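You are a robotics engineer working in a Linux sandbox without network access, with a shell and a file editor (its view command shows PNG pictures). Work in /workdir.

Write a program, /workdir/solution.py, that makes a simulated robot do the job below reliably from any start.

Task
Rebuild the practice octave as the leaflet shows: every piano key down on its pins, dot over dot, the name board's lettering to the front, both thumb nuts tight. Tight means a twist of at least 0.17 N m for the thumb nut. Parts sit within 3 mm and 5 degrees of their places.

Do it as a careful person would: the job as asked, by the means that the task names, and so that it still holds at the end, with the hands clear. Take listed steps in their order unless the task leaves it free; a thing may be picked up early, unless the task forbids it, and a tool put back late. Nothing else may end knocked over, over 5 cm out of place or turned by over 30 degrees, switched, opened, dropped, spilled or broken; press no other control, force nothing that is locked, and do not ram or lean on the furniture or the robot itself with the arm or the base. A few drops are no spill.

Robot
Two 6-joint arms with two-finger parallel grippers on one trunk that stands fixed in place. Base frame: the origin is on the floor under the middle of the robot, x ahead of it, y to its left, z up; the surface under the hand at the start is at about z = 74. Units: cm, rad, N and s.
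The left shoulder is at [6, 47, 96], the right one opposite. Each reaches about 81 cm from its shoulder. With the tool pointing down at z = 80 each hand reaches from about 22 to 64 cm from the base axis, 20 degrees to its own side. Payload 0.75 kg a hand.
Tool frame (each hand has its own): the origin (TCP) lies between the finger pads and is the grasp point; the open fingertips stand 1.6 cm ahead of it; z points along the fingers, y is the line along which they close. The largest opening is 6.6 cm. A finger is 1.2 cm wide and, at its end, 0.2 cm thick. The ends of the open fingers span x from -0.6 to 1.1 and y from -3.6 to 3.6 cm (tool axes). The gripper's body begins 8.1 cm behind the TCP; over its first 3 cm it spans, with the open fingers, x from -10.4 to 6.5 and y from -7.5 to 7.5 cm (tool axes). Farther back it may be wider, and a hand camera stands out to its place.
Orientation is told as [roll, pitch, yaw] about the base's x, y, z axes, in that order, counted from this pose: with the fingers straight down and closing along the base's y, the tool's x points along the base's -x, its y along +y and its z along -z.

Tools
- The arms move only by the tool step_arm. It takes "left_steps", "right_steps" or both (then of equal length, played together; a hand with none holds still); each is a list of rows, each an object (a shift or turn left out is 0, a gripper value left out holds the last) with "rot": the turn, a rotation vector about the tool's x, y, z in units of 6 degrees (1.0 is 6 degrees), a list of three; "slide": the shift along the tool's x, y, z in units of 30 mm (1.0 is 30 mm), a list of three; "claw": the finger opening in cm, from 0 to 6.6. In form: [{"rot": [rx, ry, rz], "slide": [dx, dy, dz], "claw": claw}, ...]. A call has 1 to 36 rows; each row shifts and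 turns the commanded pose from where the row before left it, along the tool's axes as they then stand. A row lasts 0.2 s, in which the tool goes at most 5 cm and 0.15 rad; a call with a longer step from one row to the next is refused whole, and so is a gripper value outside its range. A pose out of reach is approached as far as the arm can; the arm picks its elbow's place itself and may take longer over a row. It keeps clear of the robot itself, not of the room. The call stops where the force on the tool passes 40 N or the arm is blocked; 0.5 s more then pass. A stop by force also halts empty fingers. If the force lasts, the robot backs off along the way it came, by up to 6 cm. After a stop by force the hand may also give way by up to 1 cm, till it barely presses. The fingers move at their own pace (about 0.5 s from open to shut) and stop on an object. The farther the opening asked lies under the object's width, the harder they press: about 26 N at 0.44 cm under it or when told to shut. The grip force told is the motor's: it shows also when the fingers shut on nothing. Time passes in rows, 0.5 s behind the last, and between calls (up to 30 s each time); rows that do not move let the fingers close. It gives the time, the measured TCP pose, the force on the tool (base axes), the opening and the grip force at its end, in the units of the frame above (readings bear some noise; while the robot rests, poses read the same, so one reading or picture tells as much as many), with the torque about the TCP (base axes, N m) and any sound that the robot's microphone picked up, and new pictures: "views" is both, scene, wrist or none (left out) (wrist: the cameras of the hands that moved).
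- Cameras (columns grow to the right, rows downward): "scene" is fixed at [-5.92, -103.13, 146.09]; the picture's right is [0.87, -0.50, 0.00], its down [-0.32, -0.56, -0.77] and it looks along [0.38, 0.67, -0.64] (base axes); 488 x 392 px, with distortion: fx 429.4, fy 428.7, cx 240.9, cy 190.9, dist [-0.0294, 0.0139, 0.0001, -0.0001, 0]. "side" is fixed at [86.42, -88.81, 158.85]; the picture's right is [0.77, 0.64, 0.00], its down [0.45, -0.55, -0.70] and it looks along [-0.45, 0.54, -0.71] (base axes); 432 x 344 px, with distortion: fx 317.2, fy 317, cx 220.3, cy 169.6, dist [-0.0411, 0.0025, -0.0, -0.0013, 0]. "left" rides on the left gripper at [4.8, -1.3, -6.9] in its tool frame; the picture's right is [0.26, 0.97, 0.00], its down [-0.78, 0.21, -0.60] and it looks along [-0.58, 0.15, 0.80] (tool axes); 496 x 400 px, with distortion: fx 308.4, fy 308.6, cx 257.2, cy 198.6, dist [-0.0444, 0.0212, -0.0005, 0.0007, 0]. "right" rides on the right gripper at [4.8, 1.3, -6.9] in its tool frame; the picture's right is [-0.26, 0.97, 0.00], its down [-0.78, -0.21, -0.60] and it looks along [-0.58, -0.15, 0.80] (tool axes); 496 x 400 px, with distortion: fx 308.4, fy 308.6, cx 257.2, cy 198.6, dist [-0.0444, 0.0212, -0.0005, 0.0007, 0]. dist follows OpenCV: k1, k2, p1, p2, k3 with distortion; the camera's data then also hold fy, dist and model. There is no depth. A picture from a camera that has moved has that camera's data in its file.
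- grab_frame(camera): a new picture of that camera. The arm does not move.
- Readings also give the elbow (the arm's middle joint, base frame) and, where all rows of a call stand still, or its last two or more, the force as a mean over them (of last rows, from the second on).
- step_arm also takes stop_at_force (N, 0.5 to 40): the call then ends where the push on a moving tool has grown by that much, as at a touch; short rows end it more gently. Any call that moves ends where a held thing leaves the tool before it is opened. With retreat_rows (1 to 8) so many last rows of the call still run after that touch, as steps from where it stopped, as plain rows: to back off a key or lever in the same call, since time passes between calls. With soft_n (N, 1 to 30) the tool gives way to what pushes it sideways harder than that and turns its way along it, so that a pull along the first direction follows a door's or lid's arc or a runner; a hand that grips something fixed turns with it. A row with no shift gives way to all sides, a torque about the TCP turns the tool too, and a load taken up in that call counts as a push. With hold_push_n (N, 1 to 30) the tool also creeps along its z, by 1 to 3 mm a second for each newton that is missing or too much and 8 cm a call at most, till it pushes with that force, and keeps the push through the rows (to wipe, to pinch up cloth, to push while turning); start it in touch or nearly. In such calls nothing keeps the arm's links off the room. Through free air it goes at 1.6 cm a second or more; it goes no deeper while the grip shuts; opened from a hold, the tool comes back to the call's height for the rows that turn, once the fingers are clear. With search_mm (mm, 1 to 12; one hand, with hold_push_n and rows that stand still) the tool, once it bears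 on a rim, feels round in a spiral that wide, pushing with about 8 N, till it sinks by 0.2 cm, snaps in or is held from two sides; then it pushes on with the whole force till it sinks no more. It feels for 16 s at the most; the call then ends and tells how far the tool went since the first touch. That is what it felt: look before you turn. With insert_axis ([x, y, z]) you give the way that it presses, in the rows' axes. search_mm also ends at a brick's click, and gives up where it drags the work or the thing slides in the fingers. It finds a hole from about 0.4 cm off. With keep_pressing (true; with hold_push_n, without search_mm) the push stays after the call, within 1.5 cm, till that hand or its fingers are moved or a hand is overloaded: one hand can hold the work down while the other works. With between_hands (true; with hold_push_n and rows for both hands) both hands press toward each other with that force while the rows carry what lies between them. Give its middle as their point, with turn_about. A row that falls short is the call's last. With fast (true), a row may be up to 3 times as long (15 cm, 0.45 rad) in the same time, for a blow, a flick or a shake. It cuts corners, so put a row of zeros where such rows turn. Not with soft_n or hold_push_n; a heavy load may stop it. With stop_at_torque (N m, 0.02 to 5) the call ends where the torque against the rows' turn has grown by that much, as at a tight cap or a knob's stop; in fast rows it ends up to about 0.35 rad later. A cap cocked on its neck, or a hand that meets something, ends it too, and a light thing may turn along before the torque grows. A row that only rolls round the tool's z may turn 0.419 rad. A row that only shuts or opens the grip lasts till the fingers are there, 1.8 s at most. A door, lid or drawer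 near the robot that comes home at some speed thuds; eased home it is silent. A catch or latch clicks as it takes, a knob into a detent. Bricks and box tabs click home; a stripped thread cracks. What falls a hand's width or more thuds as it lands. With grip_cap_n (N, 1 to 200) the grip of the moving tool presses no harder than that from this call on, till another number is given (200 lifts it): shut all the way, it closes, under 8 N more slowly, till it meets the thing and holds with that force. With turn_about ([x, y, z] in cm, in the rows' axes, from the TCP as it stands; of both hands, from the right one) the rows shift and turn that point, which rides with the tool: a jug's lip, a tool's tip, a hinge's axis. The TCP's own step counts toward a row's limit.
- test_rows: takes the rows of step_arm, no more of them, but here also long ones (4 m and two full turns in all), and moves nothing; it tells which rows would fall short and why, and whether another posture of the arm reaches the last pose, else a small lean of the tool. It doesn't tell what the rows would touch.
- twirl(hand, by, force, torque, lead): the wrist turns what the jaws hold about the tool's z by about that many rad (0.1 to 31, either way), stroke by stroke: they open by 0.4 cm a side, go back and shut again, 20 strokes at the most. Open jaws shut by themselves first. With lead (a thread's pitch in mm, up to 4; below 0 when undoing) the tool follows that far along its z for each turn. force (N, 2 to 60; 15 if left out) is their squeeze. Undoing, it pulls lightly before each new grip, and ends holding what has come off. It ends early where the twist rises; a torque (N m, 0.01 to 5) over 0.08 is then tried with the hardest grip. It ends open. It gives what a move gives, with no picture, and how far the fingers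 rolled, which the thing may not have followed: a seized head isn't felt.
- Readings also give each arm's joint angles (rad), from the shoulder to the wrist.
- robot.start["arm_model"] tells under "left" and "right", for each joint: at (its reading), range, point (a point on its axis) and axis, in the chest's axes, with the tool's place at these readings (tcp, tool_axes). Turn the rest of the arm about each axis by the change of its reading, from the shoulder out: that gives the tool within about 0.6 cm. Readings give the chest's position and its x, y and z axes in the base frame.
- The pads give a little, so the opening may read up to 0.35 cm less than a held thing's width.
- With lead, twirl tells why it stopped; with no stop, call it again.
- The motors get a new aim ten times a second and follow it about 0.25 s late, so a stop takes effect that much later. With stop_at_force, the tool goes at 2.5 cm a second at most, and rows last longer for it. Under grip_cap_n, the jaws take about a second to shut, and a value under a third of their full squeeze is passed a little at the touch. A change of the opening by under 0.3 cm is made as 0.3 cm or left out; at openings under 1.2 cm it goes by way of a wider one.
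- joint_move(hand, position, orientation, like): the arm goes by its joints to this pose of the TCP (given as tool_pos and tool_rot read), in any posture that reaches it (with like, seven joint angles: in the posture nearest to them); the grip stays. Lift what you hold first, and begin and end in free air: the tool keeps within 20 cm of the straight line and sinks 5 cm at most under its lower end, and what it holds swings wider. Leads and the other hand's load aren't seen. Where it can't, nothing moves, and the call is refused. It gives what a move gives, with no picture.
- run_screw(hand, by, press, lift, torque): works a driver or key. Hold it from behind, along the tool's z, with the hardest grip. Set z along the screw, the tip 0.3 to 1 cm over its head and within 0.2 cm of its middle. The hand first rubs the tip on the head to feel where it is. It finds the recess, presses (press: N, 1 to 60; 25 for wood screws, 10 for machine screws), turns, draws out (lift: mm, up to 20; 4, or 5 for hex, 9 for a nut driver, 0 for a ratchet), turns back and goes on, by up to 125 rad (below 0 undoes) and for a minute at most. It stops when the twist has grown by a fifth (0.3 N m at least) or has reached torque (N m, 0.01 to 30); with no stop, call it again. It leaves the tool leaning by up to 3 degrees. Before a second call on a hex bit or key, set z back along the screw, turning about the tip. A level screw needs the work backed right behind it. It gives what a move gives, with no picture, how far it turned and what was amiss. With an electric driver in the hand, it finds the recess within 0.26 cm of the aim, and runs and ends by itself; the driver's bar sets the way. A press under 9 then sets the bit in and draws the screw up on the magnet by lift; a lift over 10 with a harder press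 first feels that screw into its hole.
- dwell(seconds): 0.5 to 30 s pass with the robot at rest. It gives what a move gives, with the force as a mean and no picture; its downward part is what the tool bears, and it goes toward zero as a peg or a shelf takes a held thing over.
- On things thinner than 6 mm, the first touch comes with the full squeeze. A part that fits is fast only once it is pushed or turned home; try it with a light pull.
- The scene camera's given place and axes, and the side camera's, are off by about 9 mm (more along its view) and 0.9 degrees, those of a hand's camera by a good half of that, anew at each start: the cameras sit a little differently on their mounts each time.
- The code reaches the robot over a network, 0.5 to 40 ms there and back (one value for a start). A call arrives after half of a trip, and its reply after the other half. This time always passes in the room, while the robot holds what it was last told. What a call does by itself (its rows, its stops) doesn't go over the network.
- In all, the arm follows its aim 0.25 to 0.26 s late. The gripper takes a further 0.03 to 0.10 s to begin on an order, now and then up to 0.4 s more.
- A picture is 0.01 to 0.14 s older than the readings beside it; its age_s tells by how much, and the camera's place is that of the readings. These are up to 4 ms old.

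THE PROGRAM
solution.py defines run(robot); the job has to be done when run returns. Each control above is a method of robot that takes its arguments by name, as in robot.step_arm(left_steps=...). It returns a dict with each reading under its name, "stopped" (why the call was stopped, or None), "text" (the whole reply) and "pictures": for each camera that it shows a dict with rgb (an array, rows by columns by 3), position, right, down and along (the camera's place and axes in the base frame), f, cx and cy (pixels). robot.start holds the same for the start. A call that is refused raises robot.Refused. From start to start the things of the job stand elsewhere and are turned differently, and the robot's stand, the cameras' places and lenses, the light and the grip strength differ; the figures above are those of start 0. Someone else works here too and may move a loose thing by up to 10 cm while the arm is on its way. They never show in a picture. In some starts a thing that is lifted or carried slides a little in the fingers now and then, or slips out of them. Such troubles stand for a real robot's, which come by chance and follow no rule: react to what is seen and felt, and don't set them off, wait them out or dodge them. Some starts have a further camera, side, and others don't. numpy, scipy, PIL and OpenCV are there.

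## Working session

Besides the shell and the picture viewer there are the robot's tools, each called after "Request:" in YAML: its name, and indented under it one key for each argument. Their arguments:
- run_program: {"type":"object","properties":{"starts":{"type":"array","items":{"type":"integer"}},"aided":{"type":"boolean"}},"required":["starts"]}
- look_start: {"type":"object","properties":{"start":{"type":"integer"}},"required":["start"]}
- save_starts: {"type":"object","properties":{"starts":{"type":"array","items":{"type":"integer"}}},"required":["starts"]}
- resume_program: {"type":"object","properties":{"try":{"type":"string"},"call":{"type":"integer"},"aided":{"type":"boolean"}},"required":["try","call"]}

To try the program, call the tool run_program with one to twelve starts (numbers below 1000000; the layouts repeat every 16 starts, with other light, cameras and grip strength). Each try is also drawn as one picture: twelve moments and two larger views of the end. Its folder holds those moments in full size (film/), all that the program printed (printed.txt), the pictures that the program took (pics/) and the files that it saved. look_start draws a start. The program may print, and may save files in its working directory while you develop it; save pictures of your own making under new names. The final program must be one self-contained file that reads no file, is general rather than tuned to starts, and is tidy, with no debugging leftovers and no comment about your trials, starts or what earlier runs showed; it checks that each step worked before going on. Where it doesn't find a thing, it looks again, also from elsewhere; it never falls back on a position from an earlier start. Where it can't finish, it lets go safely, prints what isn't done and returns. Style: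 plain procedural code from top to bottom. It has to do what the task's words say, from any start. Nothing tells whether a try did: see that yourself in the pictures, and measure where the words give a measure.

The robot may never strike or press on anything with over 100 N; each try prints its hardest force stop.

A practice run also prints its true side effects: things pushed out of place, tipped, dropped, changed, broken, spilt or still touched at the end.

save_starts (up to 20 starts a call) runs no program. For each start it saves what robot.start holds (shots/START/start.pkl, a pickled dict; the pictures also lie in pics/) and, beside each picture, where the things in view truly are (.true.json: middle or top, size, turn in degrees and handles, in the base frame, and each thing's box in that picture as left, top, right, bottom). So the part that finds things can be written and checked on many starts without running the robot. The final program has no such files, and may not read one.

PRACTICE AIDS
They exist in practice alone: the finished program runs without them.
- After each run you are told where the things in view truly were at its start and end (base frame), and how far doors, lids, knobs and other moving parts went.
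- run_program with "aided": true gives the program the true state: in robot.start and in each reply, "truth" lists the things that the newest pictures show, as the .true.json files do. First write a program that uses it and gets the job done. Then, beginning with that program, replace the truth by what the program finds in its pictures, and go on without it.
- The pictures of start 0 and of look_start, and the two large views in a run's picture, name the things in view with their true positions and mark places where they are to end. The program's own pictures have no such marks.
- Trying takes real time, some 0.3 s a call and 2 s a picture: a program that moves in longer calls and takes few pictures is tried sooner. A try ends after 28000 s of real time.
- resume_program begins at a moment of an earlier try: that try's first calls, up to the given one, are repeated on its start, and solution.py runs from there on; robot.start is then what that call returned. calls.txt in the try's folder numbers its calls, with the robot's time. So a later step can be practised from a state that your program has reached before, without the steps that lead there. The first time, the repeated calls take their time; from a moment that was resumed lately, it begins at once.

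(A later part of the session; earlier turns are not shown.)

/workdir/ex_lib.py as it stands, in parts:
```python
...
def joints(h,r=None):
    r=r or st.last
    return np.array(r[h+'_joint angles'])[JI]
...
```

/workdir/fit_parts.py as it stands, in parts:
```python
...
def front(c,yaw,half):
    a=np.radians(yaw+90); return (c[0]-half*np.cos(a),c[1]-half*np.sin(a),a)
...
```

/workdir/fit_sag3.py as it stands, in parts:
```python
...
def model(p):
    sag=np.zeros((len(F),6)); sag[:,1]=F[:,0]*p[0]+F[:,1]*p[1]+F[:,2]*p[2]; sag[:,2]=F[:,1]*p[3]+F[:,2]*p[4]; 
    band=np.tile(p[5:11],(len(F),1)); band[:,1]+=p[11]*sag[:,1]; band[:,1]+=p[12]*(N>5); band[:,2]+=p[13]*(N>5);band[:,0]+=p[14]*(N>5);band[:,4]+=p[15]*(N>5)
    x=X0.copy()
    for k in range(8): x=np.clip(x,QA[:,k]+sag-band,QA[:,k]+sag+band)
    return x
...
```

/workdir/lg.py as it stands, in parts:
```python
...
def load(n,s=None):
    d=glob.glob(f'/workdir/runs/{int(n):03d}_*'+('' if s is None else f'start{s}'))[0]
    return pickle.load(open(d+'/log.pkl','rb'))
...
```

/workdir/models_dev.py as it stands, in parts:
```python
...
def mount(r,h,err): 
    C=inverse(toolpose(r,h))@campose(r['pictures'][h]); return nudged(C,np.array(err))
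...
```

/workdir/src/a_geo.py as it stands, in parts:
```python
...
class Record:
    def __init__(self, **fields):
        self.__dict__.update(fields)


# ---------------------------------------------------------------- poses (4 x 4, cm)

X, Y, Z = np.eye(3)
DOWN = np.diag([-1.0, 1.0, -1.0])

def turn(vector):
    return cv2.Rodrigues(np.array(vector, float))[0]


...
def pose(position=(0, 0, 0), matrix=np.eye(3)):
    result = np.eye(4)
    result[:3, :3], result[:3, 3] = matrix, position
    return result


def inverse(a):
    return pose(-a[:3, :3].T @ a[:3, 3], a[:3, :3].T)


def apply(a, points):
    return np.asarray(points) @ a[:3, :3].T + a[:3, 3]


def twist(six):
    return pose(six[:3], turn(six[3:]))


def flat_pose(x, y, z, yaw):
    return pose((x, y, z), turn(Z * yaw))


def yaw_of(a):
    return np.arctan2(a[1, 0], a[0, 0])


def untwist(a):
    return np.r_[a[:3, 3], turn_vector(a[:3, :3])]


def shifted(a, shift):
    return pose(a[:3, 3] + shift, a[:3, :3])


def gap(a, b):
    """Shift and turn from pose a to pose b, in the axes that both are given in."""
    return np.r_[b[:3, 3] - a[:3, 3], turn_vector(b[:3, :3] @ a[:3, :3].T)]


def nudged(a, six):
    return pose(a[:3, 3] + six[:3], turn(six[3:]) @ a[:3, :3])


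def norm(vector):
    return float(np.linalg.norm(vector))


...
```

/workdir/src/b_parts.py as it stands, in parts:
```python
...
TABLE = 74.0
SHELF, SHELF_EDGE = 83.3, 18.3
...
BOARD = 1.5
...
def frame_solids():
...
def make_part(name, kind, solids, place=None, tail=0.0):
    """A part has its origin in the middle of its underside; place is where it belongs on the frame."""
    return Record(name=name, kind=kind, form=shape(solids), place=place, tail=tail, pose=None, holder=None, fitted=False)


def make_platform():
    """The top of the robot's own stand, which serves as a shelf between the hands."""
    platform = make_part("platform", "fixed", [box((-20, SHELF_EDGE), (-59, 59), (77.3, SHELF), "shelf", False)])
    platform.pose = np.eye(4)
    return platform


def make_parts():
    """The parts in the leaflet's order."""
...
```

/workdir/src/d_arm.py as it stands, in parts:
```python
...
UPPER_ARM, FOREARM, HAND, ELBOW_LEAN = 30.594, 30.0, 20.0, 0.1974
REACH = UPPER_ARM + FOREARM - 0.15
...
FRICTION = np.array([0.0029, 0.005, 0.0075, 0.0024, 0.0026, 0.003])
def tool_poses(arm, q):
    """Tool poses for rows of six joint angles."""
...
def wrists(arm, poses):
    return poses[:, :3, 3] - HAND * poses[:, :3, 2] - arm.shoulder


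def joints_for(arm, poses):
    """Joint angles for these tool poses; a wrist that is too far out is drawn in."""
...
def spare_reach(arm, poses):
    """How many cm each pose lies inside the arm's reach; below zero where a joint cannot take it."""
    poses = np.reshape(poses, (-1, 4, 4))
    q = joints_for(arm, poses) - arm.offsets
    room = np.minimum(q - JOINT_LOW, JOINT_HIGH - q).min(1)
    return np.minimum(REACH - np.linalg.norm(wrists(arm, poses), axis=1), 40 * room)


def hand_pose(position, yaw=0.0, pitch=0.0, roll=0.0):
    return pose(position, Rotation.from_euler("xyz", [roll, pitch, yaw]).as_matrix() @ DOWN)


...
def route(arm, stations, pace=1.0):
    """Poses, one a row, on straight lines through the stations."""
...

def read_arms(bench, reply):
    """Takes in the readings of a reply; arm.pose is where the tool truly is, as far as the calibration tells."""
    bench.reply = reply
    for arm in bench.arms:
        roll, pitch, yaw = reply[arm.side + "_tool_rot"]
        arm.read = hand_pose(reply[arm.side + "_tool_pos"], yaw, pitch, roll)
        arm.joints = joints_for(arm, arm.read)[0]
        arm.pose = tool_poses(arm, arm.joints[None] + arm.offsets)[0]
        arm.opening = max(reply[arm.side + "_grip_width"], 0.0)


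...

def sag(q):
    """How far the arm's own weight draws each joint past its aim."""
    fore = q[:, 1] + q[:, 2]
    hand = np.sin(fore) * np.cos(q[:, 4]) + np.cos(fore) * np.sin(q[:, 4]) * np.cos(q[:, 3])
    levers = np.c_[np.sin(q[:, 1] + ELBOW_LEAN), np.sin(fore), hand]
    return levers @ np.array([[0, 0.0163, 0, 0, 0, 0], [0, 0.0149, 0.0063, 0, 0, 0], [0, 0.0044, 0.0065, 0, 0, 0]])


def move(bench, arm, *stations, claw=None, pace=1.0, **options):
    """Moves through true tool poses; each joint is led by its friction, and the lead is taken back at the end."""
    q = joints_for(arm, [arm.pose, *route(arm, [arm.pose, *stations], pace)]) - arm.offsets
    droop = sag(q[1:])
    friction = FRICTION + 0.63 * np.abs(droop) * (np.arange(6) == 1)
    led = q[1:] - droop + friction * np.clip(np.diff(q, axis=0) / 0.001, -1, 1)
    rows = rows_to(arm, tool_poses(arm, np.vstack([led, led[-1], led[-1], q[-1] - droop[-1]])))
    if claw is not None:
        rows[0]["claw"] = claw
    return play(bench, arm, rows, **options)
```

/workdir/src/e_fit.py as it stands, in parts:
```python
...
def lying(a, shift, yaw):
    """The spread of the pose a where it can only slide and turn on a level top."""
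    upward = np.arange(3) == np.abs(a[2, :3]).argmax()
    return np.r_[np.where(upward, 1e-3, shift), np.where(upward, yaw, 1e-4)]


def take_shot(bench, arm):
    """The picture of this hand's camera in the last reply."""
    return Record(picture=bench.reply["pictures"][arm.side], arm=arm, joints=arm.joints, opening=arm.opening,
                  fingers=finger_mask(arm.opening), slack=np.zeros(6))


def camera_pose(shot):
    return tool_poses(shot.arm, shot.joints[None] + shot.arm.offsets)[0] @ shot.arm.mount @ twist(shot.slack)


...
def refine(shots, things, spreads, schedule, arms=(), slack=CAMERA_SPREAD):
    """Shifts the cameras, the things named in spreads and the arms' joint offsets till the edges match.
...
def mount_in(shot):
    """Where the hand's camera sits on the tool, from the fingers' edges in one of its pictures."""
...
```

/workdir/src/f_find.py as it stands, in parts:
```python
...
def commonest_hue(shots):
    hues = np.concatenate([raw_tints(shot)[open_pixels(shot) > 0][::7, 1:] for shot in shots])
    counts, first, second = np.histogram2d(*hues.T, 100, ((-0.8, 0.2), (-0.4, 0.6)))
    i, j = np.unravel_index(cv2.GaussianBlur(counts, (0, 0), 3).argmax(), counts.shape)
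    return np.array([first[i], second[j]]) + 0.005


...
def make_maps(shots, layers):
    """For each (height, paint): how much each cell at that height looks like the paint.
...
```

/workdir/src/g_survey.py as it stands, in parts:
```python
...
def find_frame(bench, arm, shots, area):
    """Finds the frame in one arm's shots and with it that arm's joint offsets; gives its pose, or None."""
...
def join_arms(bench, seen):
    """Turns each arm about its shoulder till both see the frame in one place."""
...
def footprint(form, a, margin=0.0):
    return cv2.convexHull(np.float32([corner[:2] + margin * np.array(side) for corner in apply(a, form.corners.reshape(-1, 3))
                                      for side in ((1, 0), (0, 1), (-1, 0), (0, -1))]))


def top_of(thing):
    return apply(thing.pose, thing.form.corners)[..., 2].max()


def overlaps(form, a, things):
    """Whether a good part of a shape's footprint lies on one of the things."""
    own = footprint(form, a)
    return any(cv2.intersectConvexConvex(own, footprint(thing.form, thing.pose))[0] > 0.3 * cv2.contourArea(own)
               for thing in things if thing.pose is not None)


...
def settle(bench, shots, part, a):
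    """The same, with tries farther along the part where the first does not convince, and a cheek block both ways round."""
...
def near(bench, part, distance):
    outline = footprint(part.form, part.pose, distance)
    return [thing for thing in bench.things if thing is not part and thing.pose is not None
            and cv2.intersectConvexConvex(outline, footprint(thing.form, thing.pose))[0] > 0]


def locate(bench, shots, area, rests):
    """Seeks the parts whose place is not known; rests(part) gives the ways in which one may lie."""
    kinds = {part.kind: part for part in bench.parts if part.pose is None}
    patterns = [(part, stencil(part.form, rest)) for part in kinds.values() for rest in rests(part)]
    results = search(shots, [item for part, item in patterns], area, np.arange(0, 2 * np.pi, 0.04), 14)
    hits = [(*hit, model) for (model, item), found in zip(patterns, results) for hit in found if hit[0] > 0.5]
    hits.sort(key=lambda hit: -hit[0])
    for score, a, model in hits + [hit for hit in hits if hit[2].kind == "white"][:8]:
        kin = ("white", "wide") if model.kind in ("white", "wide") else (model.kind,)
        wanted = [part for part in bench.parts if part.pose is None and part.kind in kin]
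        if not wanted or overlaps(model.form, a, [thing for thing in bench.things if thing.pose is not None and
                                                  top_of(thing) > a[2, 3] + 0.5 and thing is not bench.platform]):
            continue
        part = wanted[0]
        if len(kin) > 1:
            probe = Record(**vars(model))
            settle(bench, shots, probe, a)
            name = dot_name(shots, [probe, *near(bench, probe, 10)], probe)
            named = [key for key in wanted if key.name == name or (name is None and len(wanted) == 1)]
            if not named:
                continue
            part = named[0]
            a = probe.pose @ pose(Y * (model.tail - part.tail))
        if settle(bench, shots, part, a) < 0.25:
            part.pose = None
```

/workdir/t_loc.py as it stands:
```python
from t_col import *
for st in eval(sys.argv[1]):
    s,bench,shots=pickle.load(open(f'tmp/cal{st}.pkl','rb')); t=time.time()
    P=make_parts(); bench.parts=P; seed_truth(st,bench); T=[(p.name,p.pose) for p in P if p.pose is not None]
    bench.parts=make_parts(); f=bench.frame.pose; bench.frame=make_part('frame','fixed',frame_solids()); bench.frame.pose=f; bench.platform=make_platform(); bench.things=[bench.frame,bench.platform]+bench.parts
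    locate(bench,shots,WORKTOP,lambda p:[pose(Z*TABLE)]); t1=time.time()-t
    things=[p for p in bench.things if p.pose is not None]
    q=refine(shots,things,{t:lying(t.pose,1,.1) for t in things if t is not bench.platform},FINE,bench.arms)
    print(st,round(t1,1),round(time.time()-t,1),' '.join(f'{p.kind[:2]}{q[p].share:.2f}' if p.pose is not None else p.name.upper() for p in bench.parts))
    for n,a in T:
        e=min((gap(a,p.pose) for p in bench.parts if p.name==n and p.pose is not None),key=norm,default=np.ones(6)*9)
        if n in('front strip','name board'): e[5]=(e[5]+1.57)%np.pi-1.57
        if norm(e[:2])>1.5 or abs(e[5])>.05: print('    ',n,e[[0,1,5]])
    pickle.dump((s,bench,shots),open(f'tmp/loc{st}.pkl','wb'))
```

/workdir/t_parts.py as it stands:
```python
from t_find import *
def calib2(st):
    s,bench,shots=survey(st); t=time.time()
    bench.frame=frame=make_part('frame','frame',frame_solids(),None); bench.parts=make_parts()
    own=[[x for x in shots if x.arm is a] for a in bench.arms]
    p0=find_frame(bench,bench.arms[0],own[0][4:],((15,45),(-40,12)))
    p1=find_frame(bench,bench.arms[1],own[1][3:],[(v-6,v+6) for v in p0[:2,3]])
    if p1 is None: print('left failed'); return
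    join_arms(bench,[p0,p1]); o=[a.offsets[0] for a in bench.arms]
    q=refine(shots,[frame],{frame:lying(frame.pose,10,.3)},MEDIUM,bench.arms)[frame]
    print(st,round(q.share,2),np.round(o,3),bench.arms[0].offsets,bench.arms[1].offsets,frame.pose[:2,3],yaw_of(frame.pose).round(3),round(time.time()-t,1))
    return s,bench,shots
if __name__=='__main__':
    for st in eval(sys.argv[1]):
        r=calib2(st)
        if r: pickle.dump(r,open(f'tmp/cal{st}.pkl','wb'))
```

```bash
cd /workdir
python - <<'E'
p='/workdir/src/g_survey.py'; s=open(p).read()
s=s.replace('''def overlaps(form, a, things):
    """Whether a good part of a shape's footprint lies on one of the things."""
    own = footprint(form, a)
    return any(cv2.intersectConvexConvex(own, footprint(thing.form, thing.pose))[0] > 0.3 * cv2.contourArea(own)
               for thing in things if thing.pose is not None)''','''def taken(bench, part, a):
    """Whether a good share of the room that the part would fill in the pose a belongs to another thing."""
    own = footprint(part.form, a)
    return any(cv2.intersectConvexConvex(own, footprint(thing.form, thing.pose))[0] > 0.3 * cv2.contourArea(own)
               and top_of(thing) > a[2, 3] + 0.5 for thing in bench.things
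               if thing.pose is not None and thing not in (part, bench.platform))''')
s=s.replace('''        if not wanted or overlaps(model.form, a, [thing for thing in bench.things if thing.pose is not None and
                                                  top_of(thing) > a[2, 3] + 0.5 and thing is not bench.platform]):''','''        if not wanted or taken(bench, model, a):''')
s=s.replace("        if settle(bench, shots, part, a) < 0.25:","        if settle(bench, shots, part, a) < 0.25 or taken(bench, part, part.pose):")
s=s.replace("kinds = {part.kind: part for part","kinds = {part.kind: Record(**vars(part)) for part")
open(p,'w').write(s)

p='/workdir/src/d_arm.py'; s=open(p).read()
i=s.index('def read_arms')
s=s[:i]+'''def sag(q):
    """How far the arm's own weight draws each joint past its aim."""
    fore = q[:, 1] + q[:, 2]
    hand = np.sin(fore) * np.cos(q[:, 4]) + np.cos(fore) * np.sin(q[:, 4]) * np.cos(q[:, 3])
    levers = np.c_[np.sin(q[:, 1] + ELBOW_LEAN), np.sin(fore), hand]
    return levers @ np.array([[0, 0.0163, 0, 0, 0, 0], [0, 0.0149, 0.0063, 0, 0, 0], [0, 0.0044, 0.0065, 0, 0, 0]])


def make_arm(reply, side):
    """offsets are the errors of the joints' readings; trim is what the last picture added to them."""
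    shoulder = np.add(reply["chest position"], reply["arm_model"][side]["point"][1])
    return Record(side=side, sign=1 if side == "left" else -1, shoulder=shoulder, offsets=np.zeros(6), trim=np.eye(4),
                  aim=None, mount=None, held=None)


def read_arms(bench, reply):
    """Takes in the readings of a reply; arm.pose is where the tool truly is, as far as is known."""
    bench.reply = reply
    for arm in bench.arms:
        roll, pitch, yaw = reply[arm.side + "_tool_rot"]
        arm.read = hand_pose(reply[arm.side + "_tool_pos"], yaw, pitch, roll)
        arm.joints = joints_for(arm, arm.read)[0]
        arm.pose = arm.trim @ tool_poses(arm, arm.joints[None] + arm.offsets)[0]
        arm.opening = max(reply[arm.side + "_grip_width"], 0.0)
        if arm.aim is None:
            arm.aim = tool_poses(arm, arm.joints - sag(arm.joints[None]))[0]
        if arm.held:
            arm.held.pose = arm.pose @ arm.held.grip


def rows_to(arm, aims):
    """Rows that take the commanded pose through the aims."""
    rows = []
    for aim in aims:
        whole = untwist(inverse(arm.aim) @ aim)
        for left in range(int(max(norm(whole[:3]) / 4.9, norm(whole[3:]) / 0.147)) + 1, 0, -1):
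            step = untwist(inverse(arm.aim) @ aim) / left
            rows.append({"slide": (step[:3] / 3).tolist(), "rot": (step[3:] / np.radians(6)).tolist()})
            arm.aim = arm.aim @ twist(step)
    return rows


def play(bench, arm, rows, **options):
    """Plays rows; tells whether they ran to their end."""
    for first in range(0, len(rows), 36):
        read_arms(bench, bench.robot.step_arm(**{arm.side + "_steps": rows[first:first + 36]}, **options))
        if bench.reply["stopped"]:
            arm.aim = arm.read
            return False
    return True


def move(bench, arm, *stations, claw=None, pace=1.0, free=True, **options):
    """Moves through true tool poses and tells whether nothing stopped it.

    Each joint is led by its sag and its friction, and the latter is taken back at the end. After a move
    through free air, what is left of the error corrects the idea of where the commanded pose lies.
    """
    path = inverse(arm.trim) @ np.array([arm.pose, *route(arm, [arm.pose, *stations], pace)])
    q = joints_for(arm, path) - arm.offsets
    droop = sag(q[1:])
    friction = FRICTION + 0.63 * np.abs(droop) * (np.arange(6) == 1)
    led = q[1:] - droop + friction * np.clip(np.diff(q, axis=0) / 0.001, -1, 1)
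    rows = rows_to(arm, tool_poses(arm, np.vstack([led, led[-1], led[-1], q[-1] - droop[-1]])))
    if claw is not None:
        rows[0]["claw"] = claw
    ended = play(bench, arm, rows, **options)
    if ended and free:
        error = gap(tool_poses(arm, q[-1:])[0], arm.read)
        usual = np.repeat([0.2, 0.006], 3)
        arm.aim = nudged(arm.aim, error - 0.7 * np.clip(error, -usual, usual))
    return ended


def arrive(bench, arm, target, within=0.08, **options):
    """Moves to a pose in free air, and again till it is met; tells how far off it stays."""
    for _ in range(4):
        if not move(bench, arm, target, **options):
            raise Setback("the hand met something")
        error = gap(target, arm.pose)
        miss = max(norm(error[:2]), abs(error[2]) / 2, 12 * norm(error[3:]))
        if miss < within:
            break
    return miss


def set_fingers(bench, arm, opening):
    play(bench, arm, [{"claw": float(np.clip(opening, 0, 6.6))}])
'''
open(p,'w').write(s)
p='/workdir/src/a_geo.py'; s=open(p).read()
s=s.replace('''        self.__dict__.update(fields)

''','''        self.__dict__.update(fields)


class Setback(Exception):
    """A step did not work out."""

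''')
open(p,'w').write(s)
E
cat > src/h_room.py <<'E'


# ---------------------------------------------------------------- room for the hands

LEAFLET_LEAN = 0.25


def lattice(first, second, counts):
    """Points that fill the solid between two rectangles, each given as (xs, ys, z)."""
    u, v, w = (share.ravel() for share in np.meshgrid(*(np.linspace(0, 1, count) for count in counts)))
    ends = [np.c_[xs[0] + u * (xs[1] - xs[0]), ys[0] + v * (ys[1] - ys[0]), np.full(len(u), z)] for xs, ys, z in (first, second)]
    return ends[0] + w[:, None] * (ends[1] - ends[0])


def block(xs, ys, zs, counts):
    return lattice((xs, ys, zs[0]), (xs, ys, zs[1]), counts)


FINGER_POINTS = np.vstack([lattice(((-0.2, 0.8), (0, 0.16), 1.63), ((-1.35, 1.43), (0.32, 1.6), -1.55), (5, 2, 8)),
                           lattice(((-1.5, 1.5), (0.36, 1.8), -2.0), ((-2.5, 2.1), (0.6, 3.0), -4.4), (5, 3, 4)),
                           block((-3.2, 3.25), (0.55, 3.1), (-5.2, -7.5), (5, 2, 2))])
BODY_POINTS = np.vstack([block((-2.5, 2.5), (-7.5, 7.5), (-8, -11), (3, 9, 2)), block((-10.4, -4), (-2.2, 2.2), (-8, -12), (4, 3, 2)),
                         block((3, 6.5), (-2.6, 2.6), (-6, -9), (3, 3, 2)), block((-3, 3), (-3, 3), (-13, -22), (2, 2, 4))])


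def hand_points(opening):
    finger = FINGER_POINTS + Y * opening / 2
    return np.vstack([finger, finger * [1, -1, 1], BODY_POINTS])


def part_points(part):
    low, high = part.form.low, part.form.high
    return block((low[0], high[0]), (low[1], high[1]), (0, high[2]), (int(high[0] - low[0]) + 1, 2, 2))


def clearance(bench, points, ignored=()):
    """About how far the points are from the nearest thing; below zero inside one."""
    least = 3.0
    for thing in bench.things:
        if thing.pose is not None and thing.holder is None and thing not in ignored:
            own = apply(inverse(thing.pose), points)
            own = own[((own > thing.form.low - least) & (own < thing.form.high + least)).all(1)]
            if len(own):
                corners = thing.form.corners
                close = ((corners.max(1) > own.min(0) - least) & (corners.min(1) < own.max(0) + least)).all(1)
                planes = thing.form.planes[close]
                least = (planes[..., :3] @ own.T + planes[..., 3:]).max(1).min(initial=least)
    rows = (points[:, 0] - LEAFLET_LEAN * (points[:, 2] - TABLE) - MAP_XS[0]) / CELL
    columns = (points[:, 1] - MAP_YS[0]) / CELL
    cells = np.clip(np.c_[rows, columns].astype(int), 0, np.array(bench.backdrop.shape) - 1)
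    return min(least, bench.backdrop[cells[:, 0], cells[:, 1]].min() - 0.5)


def find_backdrop(shots):
    """Distance of each map cell from the large things that stand behind the parts, such as the leaflet."""
    hidden = (make_maps(shots, [(TABLE, "table")])[0] < 0.45) & (MAP_XS > 57)[:, None]
    large = cv2.morphologyEx(hidden.astype(np.uint8), cv2.MORPH_OPEN, np.ones((35, 35)))
    return cv2.distanceTransform(1 - large, cv2.DIST_L2, 5) * CELL


def path_clearance(bench, arm, poses, opening):
    """The least room that the hand and what it holds have in these poses."""
    points = hand_points(opening)
    if arm.held:
        points = np.vstack([points, apply(arm.held.grip, part_points(arm.held))])
    return min(clearance(bench, apply(a, points)) for a in poses)


def drawn_in(arm, a, spare=0.4):
    """The pose, moved toward the shoulder as far as the reach requires."""
    wrist = wrists(arm, a[None])[0]
    level = np.sqrt(max((REACH - spare) ** 2 - wrist[2] ** 2, 1))
    return shifted(a, -wrist * [1, 1, 0] * max(1 - level / norm(wrist[:2]), 0))


def travel(bench, arm, target, claw=None):
    """Takes the hand to a pose above the work, on the lowest way that leaves it room."""
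    arm.trim = np.eye(4)
    read_arms(bench, bench.reply)
    start, best = arm.pose, (-np.inf, None)
    opening = arm.opening if claw is None else max(claw, arm.opening)
    wanted = min(1.2, 0.9 * path_clearance(bench, arm, [start, target], opening))
    hub = arm.shoulder + [28, -arm.sign * 18, 0]
    for height, by_hub in ((0, False), (84, False), (87, False), (90, False), (94, False), (92, True), (100, True)):
        ends = [drawn_in(arm, shifted(a, Z * max(height - a[2, 3], 0))) for a in (start, target)]
        middle = route(arm, ends)
        middle = [pose((*hub[:2], height), middle[len(middle) // 2][:3, :3])] * by_hub
        stations = [ends[0]] * int(height > start[2, 3]) + middle + [ends[1]] * int(height > target[2, 3]) + [target]
        path = route(arm, [start, *stations], 0.5)
        if spare_reach(arm, path).min() > -0.6:
            best = max(best, (path_clearance(bench, arm, path, opening), stations), key=lambda item: item[0])
            if best[0] >= wanted:
                break
    if best[0] < min(wanted, 0.2):
        raise Setback("no free way for the hand")
    if not move(bench, arm, *best[1], claw=claw):
        raise Setback("the hand met something on its way")


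def make_way(bench, arm):
    """Parks the other arm at its own side."""
    other = bench.arms[bench.arms[0] is arm]
    rest = hand_pose((30, other.sign * 52, 99), -other.sign * 0.2)
    if norm(other.pose[:3, 3] - rest[:3, 3]) > 12:
        travel(bench, other, rest)


def snap(bench, arm):
    read_arms(bench, bench.robot.grab_frame(camera=arm.side))
    return take_shot(bench, arm)


def look(bench, arm, spreads, schedule=MEDIUM):
    """Takes a picture, fits the camera and the things named in spreads to it and trims the arm's pose by that."""
    shot = snap(bench, arm)
    untrimmed = camera_pose(shot)
    matches = refine([shot], bench.things, spreads, schedule)
    arm.trim = camera_pose(shot) @ inverse(untrimmed)
    read_arms(bench, bench.reply)
    bench.shot = shot
    return matches


def viewpoint(bench, arm, point, yaw, distance=22.0, slant=0.35):
    """A tool pose within reach from which the camera sees the point: as near as may be to this heading and slant."""
    sight = arm.mount[:3, :3] @ np.array([0, -0.17, 1]) / np.hypot(0.17, 1)
    choices = []
    for turned, tilt, farther in itertools.product((0, 0.4, -0.4, 0.8, -0.8, 1.3, -1.3), (0, 0.2, 0.4, 0.6), (0, 5, 10, 16)):
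        a = hand_pose((0, 0, 0), yaw + turned, 0.45 - slant - tilt)
        a[:3, 3] = point - a[:3, :3] @ (arm.mount[:3, 3] + sight * (distance + farther))
        choices.append((abs(turned) + 2 * tilt + farther / 12, a))
    for cost, a in sorted(choices, key=lambda choice: choice[0]):
        if spare_reach(arm, a)[0] > 0.5 and a[2, 3] > 82 and path_clearance(bench, arm, [a], 6.6) > 2:
            return a
    return None


def view(bench, arm, point, yaw, **wishes):
    """A list with one shot of the point, or with none where it cannot be seen."""
    a = viewpoint(bench, arm, point, yaw, **wishes)
    if a is None:
        return []
    make_way(bench, arm)
    travel(bench, arm, a, claw=None if arm.held else 6.6)
    return [snap(bench, arm)]


def heading(arm, point):
    return np.arctan2(point[1] - arm.shoulder[1], point[0] - arm.shoulder[0])


def nearest_arm(bench, point):
    return min(bench.arms, key=lambda arm: norm(point - arm.shoulder))
E
cat > src/i_start.py <<'E'


# ---------------------------------------------------------------- getting to know the bench

FIRST_VIEWS = {  # x, y, z, yaw and pitch of the tool
    "right": ((28, -60, 100, 0.26, 0.25), (48, -60, 99, 0.26, 0.15), (50, -42, 99, 0.26, 0.1), (28, -42, 100, 0.26, 0.25),
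              (26, -26, 100, 0.26, 0.25), (46, -24, 98, 0.26, 0.05), (27, -9, 100, 0.26, 0.25)),
    "left": ((28, 37, 100, -0.26, 0.25), (49, 34, 99, -0.26, 0.15), (46, 14, 98, -0.26, 0.05), (28, 21, 100, -0.26, 0.25),
             (27, 5, 100, -0.26, 0.25)),
}


def set_up(robot):
    bench = Record(robot=robot, arms=[make_arm(robot.start, side) for side in ("right", "left")], parts=make_parts(),
                   frame=make_part("frame", "fixed", frame_solids()), platform=make_platform(),
                   backdrop=np.full((len(MAP_XS), len(MAP_YS)), 99.0))
    bench.things = [bench.frame, bench.platform, *bench.parts]
    read_arms(bench, robot.start)
    return bench


def calibrate(bench):
    """Looks over the table with both hands, finds the frame and learns the errors of the joints and cameras."""
    shots, seen, area = [], [], ((14, 45), (-40, 12))
    for arm in bench.arms:
        make_way(bench, arm)
        own = []
        for x, y, z, yaw, pitch in FIRST_VIEWS[arm.side]:
            move(bench, arm, hand_pose((x, y, z), yaw, pitch), claw=6.6)
            own.append(snap(bench, arm))
        arm.mount = twist(np.median([mount_in(shot) for shot in own], axis=0))
        arm.table_hue = commonest_hue(own)
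        shots += own
        if not seen:
            bench.frame.pose = find_frame(bench, arm, own[-3:], area)
        frame = seen[0] if seen else bench.frame.pose
        if frame is None:
            raise Setback("the frame is not in sight")
        area, middle = [(value - 7, value + 7) for value in frame[:2, 3]], apply(frame, (12, 0, BOARD))
        close = own[-1:]
        for turned, slant in ((0, 0.5), (-1.0, 0.3), (1.2, 0.2)):
            close += view(bench, arm, middle, heading(arm, middle) + turned, distance=27, slant=slant)
        shots += close[1:]
        seen.append(find_frame(bench, arm, close, area))
        if seen[-1] is None:
            raise Setback("the frame is not in sight")
    join_arms(bench, seen)
    refine(shots, [bench.frame, bench.platform], {bench.frame: lying(bench.frame.pose, 10, 0.3)}, MEDIUM, bench.arms)
    return shots


def upright(part):
    return [pose(Z * TABLE)]


def survey(bench):
    shots = calibrate(bench)
    locate(bench, shots, WORKTOP, upright)
    spreads = {thing: lying(thing.pose, 1, 0.1) for thing in [bench.frame, *bench.parts] if thing.pose is not None}
    refine(shots, bench.things, spreads, FINE, bench.arms)
    bench.backdrop = find_backdrop(shots)
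    bench.shots = shots
E
cat > src/j_hold.py <<'E'


# ---------------------------------------------------------------- taking, carrying and setting down

TIP = 1.63  # of the fingers, ahead of the TCP
HOLDS = {  # where along a part it may be held (the first places suit its fitting), and how deep
    "white": ((4.5,), (2.5, 0.5, 6.5), 1.05), "wide": ((4.5,), (2.5, 0.5, 6.5), 1.05), "black": ((2.1,), (0.5, 4.0), 1.05),
    "cheek": ((-1.0, 1.0), (-2.0, 3.0), 2.0), "strip": ((0.0,), (-4.0, 4.0), 1.3), "name": ((0.0,), (-4.0, 4.0), 1.6),
    "rail": ((0.0,), (-4.0, 4.0), 0.85), "nut": ((0.0,), (), 1.05),
}
WIDTHS = {"white": 1.27, "wide": 2.22, "black": 1.24, "cheek": 2.37, "strip": 1.08, "name": 1.02, "rail": 1.75, "nut": 2.47}
IN_HAND = np.array([0.4, 0.06, 0.25, 0.012, 0.04, 0.012])


def make_hold(part, along, yaw, pitch, roll, cost):
    """tool is the tool's pose in the part's frame; at yaw 0 the hand's camera is on the side of the part's front."""
    depth = HOLDS[part.kind][2] - 0.5 * abs(np.sin(pitch)) * (part.form.high[2] < 2.0)
    tool = hand_pose((along, part.tail, part.form.high[2] - depth), 0, pitch, roll) @ pose((-0.3, 0, -TIP))
    tool = pose((along, part.tail, 0), turn(Z * yaw)) @ pose((-along, -part.tail, 0)) @ tool
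    return Record(tool=tool, cost=cost, width=WIDTHS[part.kind], roll=roll)


def holds(part, fitting):
    """The ways to hold a part, the best first."""
    good, other, depth = HOLDS[part.kind]
    yaws = np.arange(12) * np.pi / 6 if part.kind == "nut" else (0, np.pi)
    pitches = (0, -0.15, 0.15, -0.3, 0.3, -0.45, -0.6, -0.75)
    if fitting and part.kind in ("white", "wide", "black"):
        yaws = (0,)
    if fitting and part.kind == "nut":
        pitches = (0, -0.1)
    rolls = (0,) if fitting else (0, 0.15, -0.15, 0.3, -0.3, 0.45, -0.45, 0.6, -0.6)
    found = [make_hold(part, along, yaw, pitch, roll, 0.3 * (along in other) + 2 * abs(pitch) + 8 * abs(roll))
             for along in (good if fitting else good + other) for yaw in yaws for pitch in pitches for roll in rolls]
    return sorted(found, key=lambda hold: hold.cost)


def has_room(bench, arm, part, a, hold, play_room, rise):
    """Whether the hand can come down on the part in the pose a and go up again."""
    tool = a @ hold.tool
    if spare_reach(arm, [tool, shifted(tool, Z * rise)]).min() < 0.15:
        return False
    points = apply(tool, hand_points(hold.width + play_room))
    if points[-len(BODY_POINTS):, 2].min() < TABLE + 1.2 or points[:, 2].min() < TABLE + 0.15:
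        return False
    return (clearance(bench, points, [part]) > 0.1 and clearance(bench, points[-len(BODY_POINTS):]) > 0.9
            and clearance(bench, points - tool[:3, 2] * 2.5, [part]) > 0.1)


def direct_plan(bench, part, a):
    """The cheapest arm and hold that can take the part from the pose a and also fit it."""
    target = bench.frame.pose @ part.place
    for hold in holds(part, True):
        for arm in bench.arms:
            for place in places_for(part, target):
                if has_room(bench, arm, part, shifted(place, Z * part.drop), hold, 0.4, 3) and has_room(bench, arm, part, a, hold, 0.8, 2):
                    return Record(arm=arm, hold=hold, cost=hold.cost, place=place, relay=None)
    return None


def places_for(part, target):
    turns = {"strip": (0, np.pi), "rail": (0, np.pi), "nut": np.arange(12) * np.pi / 6}.get(part.kind, (0,))
    return [target @ flat_pose(0, 0, 0, yaw) for yaw in turns]


def relay_plan(bench, part):
    """The cheapest way to bring the part to the shelf so that it can be fitted from there."""
    spots = [flat_pose(SHELF_EDGE - 5 - abs(np.cos(yaw)) * part.form.high[0], 0, SHELF, yaw) for yaw in np.radians((90, -90, 60, -60, 120, -120))]
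    onward = sorted(((plan.cost, n) for n, spot in enumerate(spots) for plan in [direct_plan(bench, part, spot)] if plan))
    for hold in holds(part, False) if onward else ():
        for arm in sorted(bench.arms, key=lambda arm: norm(arm.shoulder - part.pose[:3, 3])):
            if has_room(bench, arm, part, part.pose, hold, 0.8, 2):
                for cost, n in onward:
                    if has_room(bench, arm, part, spots[n], hold, 0.8, 5):
                        return Record(arm=arm, hold=hold, cost=hold.cost + cost + 1.2, place=None, relay=spots[n])
    return None


def make_plan(bench, part):
    direct = direct_plan(bench, part, part.pose)
    if direct and (direct.cost < 1.0 or part.pose[2, 3] > SHELF - 1):
        return direct
    return min(filter(None, (direct, relay_plan(bench, part))), key=lambda plan: plan.cost, default=None)


def neighbours(bench, part):
    """Spreads for the loose parts round a part."""
    return {thing: lying(thing.pose, 0.15, 0.01) for thing in near(bench, part, 12) if thing in bench.parts and not thing.fitted}


def take(bench, arm, part, hold):
    """Looks at the part from close by, grips it and lifts it a little."""
    make_way(bench, arm)
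    tool = part.pose @ hold.tool
    travel(bench, arm, drawn_in(arm, tool @ pose(-Z * 7)), claw=6.6)
    match = look(bench, arm, {**neighbours(bench, part), part: lying(part.pose, 0.5, 0.04)})[part]
    note("take", part.name, arm.side, match.share, match.count, gap(tool, part.pose @ hold.tool))
    if match.share < 0.3:
        part.pose = None
        raise Setback("the part is not where it was")
    tool = part.pose @ hold.tool
    opening = next((hold.width + extra for extra in (1.6, 1.2) if has_room(bench, arm, part, part.pose, hold, extra + 0.4, 0)), hold.width + 0.8)
    arrive(bench, arm, tool @ pose(-Z * (HOLDS[part.kind][2] + 0.6)), 0.12, claw=opening)
    arrive(bench, arm, tool, 0.12, pace=0.3)
    set_fingers(bench, arm, 0)
    note("gripped", arm.opening, gap(tool, arm.pose))
    if not hold.width - 0.45 < arm.opening < hold.width + 0.3:
        set_fingers(bench, arm, opening)
        move(bench, arm, drawn_in(arm, tool @ pose(-Z * 7)))
        raise Setback("the grip missed")
    arm.held, part.holder, part.grip = part, arm, inverse(arm.pose) @ part.pose
    part.grip[1, 3] = inverse(hold.tool)[1, 3]
    move(bench, arm, shifted(arm.pose, Z * 1.5), drawn_in(arm, shifted(arm.pose, Z * 5)), pace=0.5)
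    inspect(bench, arm)


def inspect(bench, arm, spreads=None):
    """Measures how the part lies in the hand."""
    part = arm.held
    if arm.opening < WIDTHS[part.kind] - 0.5:
        arm.held = part.holder = part.pose = None
        raise Setback("the part slipped out of the hand")
    before = part.grip
    matches = look(bench, arm, {**(spreads or {}), part: IN_HAND})
    note("inspect", matches[part].share, matches[part].count, matches[bench.frame].share, matches[bench.frame].count, untwist(inverse(before) @ part.grip), bench.shot.slack)
    return matches


def let_go(bench, arm, extra):
    part = arm.held
    arm.held = part.holder = None
    set_fingers(bench, arm, arm.opening + extra)


def set_down(bench, arm, spot):
    part = arm.held
    travel(bench, arm, shifted(spot, Z * 3) @ inverse(part.grip))
    inspect(bench, arm)
    arrive(bench, arm, shifted(spot, Z * 0.7) @ inverse(part.grip), 0.2)
    move(bench, arm, spot @ inverse(part.grip), pace=0.2, free=False)
    note("set down", gap(spot, part.pose))
    let_go(bench, arm, 1.2)
    part.pose = flat_pose(*part.pose[:2, 3], spot[2, 3], yaw_of(part.pose))
    move(bench, arm, arm.pose @ pose(-Z * 5), pace=0.6)
E
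cat > src/k_fit.py <<'E'


# ---------------------------------------------------------------- fitting the parts

def seated_spreads(bench):
    return {part: np.array([0.05, 0.05, 0.05, 0.004, 0.004, 0.004]) for part in bench.parts if part.fitted}


def fit_key(bench, arm, part, place):
    def over(height):
        return shifted(place, Z * height) @ inverse(part.grip)

    travel(bench, arm, drawn_in(arm, over(5.6)))
    inspect(bench, arm)
    arrive(bench, arm, drawn_in(arm, over(5.2)), 0.12)
    arrive(bench, arm, over(3.1), pace=0.5)
    inspect(bench, arm)
    note("hover", gap(place, part.pose))
    arrive(bench, arm, over(3.0))
    note("hover", gap(place, part.pose))
    move(bench, arm, over(part.drop), pace=0.12, free=False)
    inspect(bench, arm)
    note("threaded", gap(place, part.pose), bench.reply[arm.side + "_contact_force"])
    let_go(bench, arm, 0.5)
    move(bench, arm, drawn_in(arm, shifted(arm.pose, Z * 6)), pace=0.5)
    set_fingers(bench, arm, 6.6)
    part.pose = place
    match = look(bench, arm, {part: np.array([0.2, 0.2, 0.6, 0.03, 0.05, 0.02])})[part]
    note("seated", match.share, gap(place, part.pose))
    part.fitted = True
E
python - <<'E'
p='/workdir/src/b_parts.py'; s=open(p).read()
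s=s.replace("tail=tail, pose=None,","tail=tail, drop=1.25 if kind in ('white', 'wide', 'black') else 0.0, pose=None,")
open(p,'w').write(s)
E
cat > shim.py <<'E'


import pickle as _pickle, traceback as _tb, time as _time, os as _os
np.set_printoptions(precision=3, suppress=True, linewidth=200)
_notes = open('notes.txt', 'w'); _L = None
def note(*a):
    print(f'[{len(_L.log)} t={_L.t:.0f}]', *[round(float(x), 2) if isinstance(x, (float, np.floating)) else x for x in a], file=_notes, flush=True)
class _Log:
    def __init__(s, robot):
        s.r = robot; s.start = robot.start; s.Refused = robot.Refused; s.log = []; s.tag = ''; s.extra = None; s.t = 0; s.looks = []
    def __getattr__(s, name):
        f = getattr(s.r, name)
        def g(**k):
            t = _time.time(); r = f(**k); s.t = r.get('time_s', s.t)
            s.log.append(dict(name=name, args=k, r=r, tag=s.tag, real=(t, _time.time())))
            if r.get('stopped') or 'out of reach' in r['text'] or 'sound' in r['text']: note('   !', r.get('stopped'), [l for l in r['text'].split('\n') if 'out of reach' in l or 'sound' in l])
            return r
        return g
_look = look
def look(bench, arm, spreads, *a, **k):
    before = [(t.pose, getattr(t, 'grip', None)) for t in bench.things]
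    m = _look(bench, arm, spreads, *a, **k)
    shot = Record(**vars(bench.shot)); shot.arm = {k: v for k, v in vars(arm).items() if k != 'held'}
    _L.looks.append(dict(n=len(_L.log), shot=vars(shot), before=before, spreads={bench.things.index(t): v for t, v in spreads.items() if t in bench.things},
                         things=[dict(pose=t.pose, grip=getattr(t, 'grip', None), held=t.holder.side if t.holder else None, fitted=t.fitted) for t in bench.things]))
    _L.looks[-1]['shot'].pop('fingers')
    return m
_run = run
def run(robot):
    global _L
    _L = _Log(robot)
    try: _run(_L)
    except Exception: _tb.print_exc(); note(_tb.format_exc())
    _pickle.dump((robot.start, _L.log), open('log.pkl', 'wb'))
    _pickle.dump(_L.looks, open('looks.pkl', 'wb'))
E
cat > main.py <<'E'


def run(robot):
    bench = set_up(robot)
    survey(bench)
    note([p.name for p in bench.parts if p.pose is None], [a.offsets for a in bench.arms], bench.frame.pose[:2, 3])
    for part in bench.parts[:4]:
        for attempt in range(3):
            plan = make_plan(bench, part)
            note(part.name, plan.arm.side, plan.cost, plan.relay is not None)
            take(bench, plan.arm, part, plan.hold)
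            if plan.relay is not None:
                set_down(bench, plan.arm, plan.relay)
            else:
                fit_key(bench, plan.arm, part, plan.place)
                break
    for a in bench.arms: make_way(bench, a)
E
./build.sh main.py
cat >> dev.py <<'E'
def note(*a): print(*a)
E
cat > t_plan.py <<'E'
from dev import *
for st in eval(sys.argv[1]):
    s,bench,shots=pickle.load(open(f'tmp/loc{st}.pkl','rb')); t=time.time()
    bench.backdrop=find_backdrop(shots)
    for a in bench.arms: a.trim=np.eye(4)
    out=[]
    for p,q in zip(bench.parts,make_parts()):
        p.drop=q.drop
    for p in bench.parts:
        if p.pose is None: out.append(p.kind+':-'); continue
        pl=make_plan(bench,p)
        out.append(f'{p.kind[:2]}:'+('NONE' if pl is None else f"{pl.arm.side[0]}{'*' if pl.relay is not None else ''}{pl.cost:.1f}"))
        p.pose=bench.frame.pose@p.place; p.fitted=True
    print(st,round(time.time()-t),' '.join(out))
    if st==0: cv2.imwrite('tmp/b.png',np.clip(bench.backdrop[::-1,::-1]*10,0,255).astype(np.uint8))
E
export OMP_NUM_THREADS=1; (python t_plan.py "range(8)" > tmp/o1 2>&1 &  python t_plan.py "range(8,16)" > tmp/o2 2>&1; wait); cat tmp/o1 tmp/o2
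```

```text
0 2 wh:r0.0 wh:r1.2 wh:r0.0 wh:r0.0 wh:l*1.2 wh:r0.0 wh:r0.0 wi:r0.0 bl:r0.0 bl:l*1.2 bl:l*1.2 bl:r0.6 bl:r0.0 ch:NONE ch:NONE st:NONE na:l*2.1 ra:r0.0 nu:r0.0 nu:r0.0
1 2 wh:r0.0 wh:l*1.2 wh:r0.0 wh:r*2.1 wh:l*1.2 wh:r0.0 wh:l*1.2 wi:r0.0 bl:l*1.2 bl:l*1.2 bl:r0.6 bl:r0.0 bl:r0.0 ch:NONE ch:NONE st:NONE na:l*1.2 ra:NONE nu:r0.0 nu:r0.0
2 2 wh:r0.0 wh:l*1.2 wh:r0.0 wh:r0.3 wh:l*1.2 wh:r0.0 wh:l*1.2 wi:r0.0 bl:l*1.2 bl:r0.9 bl:l*1.2 bl:r0.0 bl:r0.0 ch:NONE ch:NONE st:NONE na:l*1.2 ra:r0.0 nu:r0.0 nu:r0.0
3 3 wh:r0.0 wh:l*1.2 wh:r0.0 wh:r0.6 wh:l*1.2 wh:r0.0 wh:l*1.2 wi:r0.0 bl:l*1.2 bl:l*1.2 bl:l*1.2 bl:r0.3 bl:r0.0 ch:NONE ch:NONE st:NONE na:l*1.8 ra:r0.0 nu:r*1.8 nu:r0.0
4 3 wh:r0.6 wh:l0.3 wh:r0.0 wh:l0.9 wh:l*1.2 wh:r0.0 wh:l*1.2 wi:r0.0 bl:l0.0 bl:r0.3 bl:l*1.2 bl:l*1.2 bl:r0.0 ch:NONE ch:NONE st:NONE na:l*4.8 ra:r0.0 nu:r*1.2 nu:r*2.1
5 3 wh:r0.0 wh:l*1.2 wh:r0.0 wh:r0.6 wh:l*1.2 wh:r0.0 wh:l*1.2 wi:r0.0 bl:l*1.2 bl:l*1.2 bl:r1.2 bl:r0.0 bl:r0.0 ch:NONE ch:NONE st:NONE na:l*4.8 ra:r0.0 nu:r*2.4 nu:r0.2
6 2 wh:r0.0 wh:l*1.2 wh:r0.0 wh:r0.0 wh:l*1.2 wh:r0.0 wh:l*1.2 wi:r0.0 bl:l*1.2 bl:l*1.2 bl:r0.6 bl:r0.0 bl:r0.0 ch:NONE ch:NONE st:NONE na:l*2.1 ra:r0.0 nu:r0.0 nu:r0.0
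7 2 wh:r0.0 wh:l*1.2 wh:r0.0 wh:r0.3 wh:l*1.2 wh:r0.0 wh:l*1.2 wi:r0.0 bl:l*1.2 bl:r1.2 bl:l*1.2 bl:r0.0 bl:r0.0 ch:NONE ch:NONE st:NONE na:l*2.4 ra:r0.0 nu:r0.0 nu:r0.0
8 3 wh:r0.0 wh:l*1.2 wh:r0.0 wh:r0.3 wh:l*1.2 wh:r0.0 wh:l*1.2 wi:r0.0 bl:l*1.2 bl:l*1.2 bl:r1.2 bl:r0.0 bl:r0.0 ch:NONE ch:NONE st:NONE na:l*1.8 ra:r0.3 nu:r0.0 nu:r0.2
9 3 wh:r0.0 wh:l*1.2 wh:r0.0 wh:r0.6 wh:l*1.2 wh:r0.0 wh:l*1.2 wi:r0.0 bl:l*1.2 bl:l*1.2 bl:r0.9 bl:r0.0 bl:r0.0 ch:NONE ch:NONE st:NONE na:l*3.0 ra:r0.0 nu:r*2.1 nu:r0.0
10 3 wh:r0.0 wh:l*1.2 wh:r0.0 wh:r0.0 wh:l*1.2 wh:r0.0 wh:l*1.2 wi:r0.0 bl:l*1.2 bl:r0.6 bl:l*1.2 bl:r0.0 bl:r0.0 ch:NONE ch:NONE st:NONE na:l*1.8 ra:r0.0 nu:r0.0 nu:r*1.5
11 3 wh:r0.0 wh:l*1.2 wh:r0.0 wh:r0.0 wh:l*1.2 wh:r0.0 wh:r0.9 wi:r0.0 bl:r0.0 bl:l*1.2 bl:r0.3 bl:l*1.2 bl:r0.0 ch:NONE ch:NONE st:NONE na:l*1.5 ra:r0.3 nu:r0.0 nu:r*1.8
12 3 wh:r0.3 white:- wh:r0.0 wh:l0.3 white:- wh:r0.0 wh:l*1.2 wi:r0.0 bl:l0.0 bl:l0.0 bl:l*1.2 bl:r0.0 bl:r0.0 ch:NONE ch:NONE st:NONE na:l0.0 ra:r0.0 nu:r*1.5 nu:r0.0
13 3 wh:r1.2 wh:l0.6 wh:r0.3 wh:l1.2 wh:l*1.2 wh:r0.0 wh:l*1.2 wi:r0.0 bl:r*1.8 bl:r0.6 bl:l*1.2 bl:l*1.2 bl:l*1.2 ch:NONE ch:NONE st:NONE na:l1.2 ra:NONE nu:NONE nu:r0.2
14 2 wh:r0.0 wh:l*1.2 wh:r0.0 wh:r0.0 wh:l*1.2 wh:r0.0 wh:l*1.2 wi:r0.0 bl:l*1.2 bl:l*1.2 bl:l*1.2 bl:r0.0 bl:r0.3 ch:NONE ch:NONE st:NONE na:l*3.6 ra:r0.0 nu:r0.0 nu:r0.2
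15 2 wh:r0.0 wh:l*1.2 wh:r0.0 wh:r0.0 wh:l*1.2 wh:r0.0 wh:l*1.2 wi:r0.0 bl:l0.9 bl:r0.0 bl:r0.6 bl:l*1.2 bl:r0.0 ch:NONE ch:NONE st:NONE na:l1.2 ra:r0.0 nu:r0.0 nu:r0.0
```

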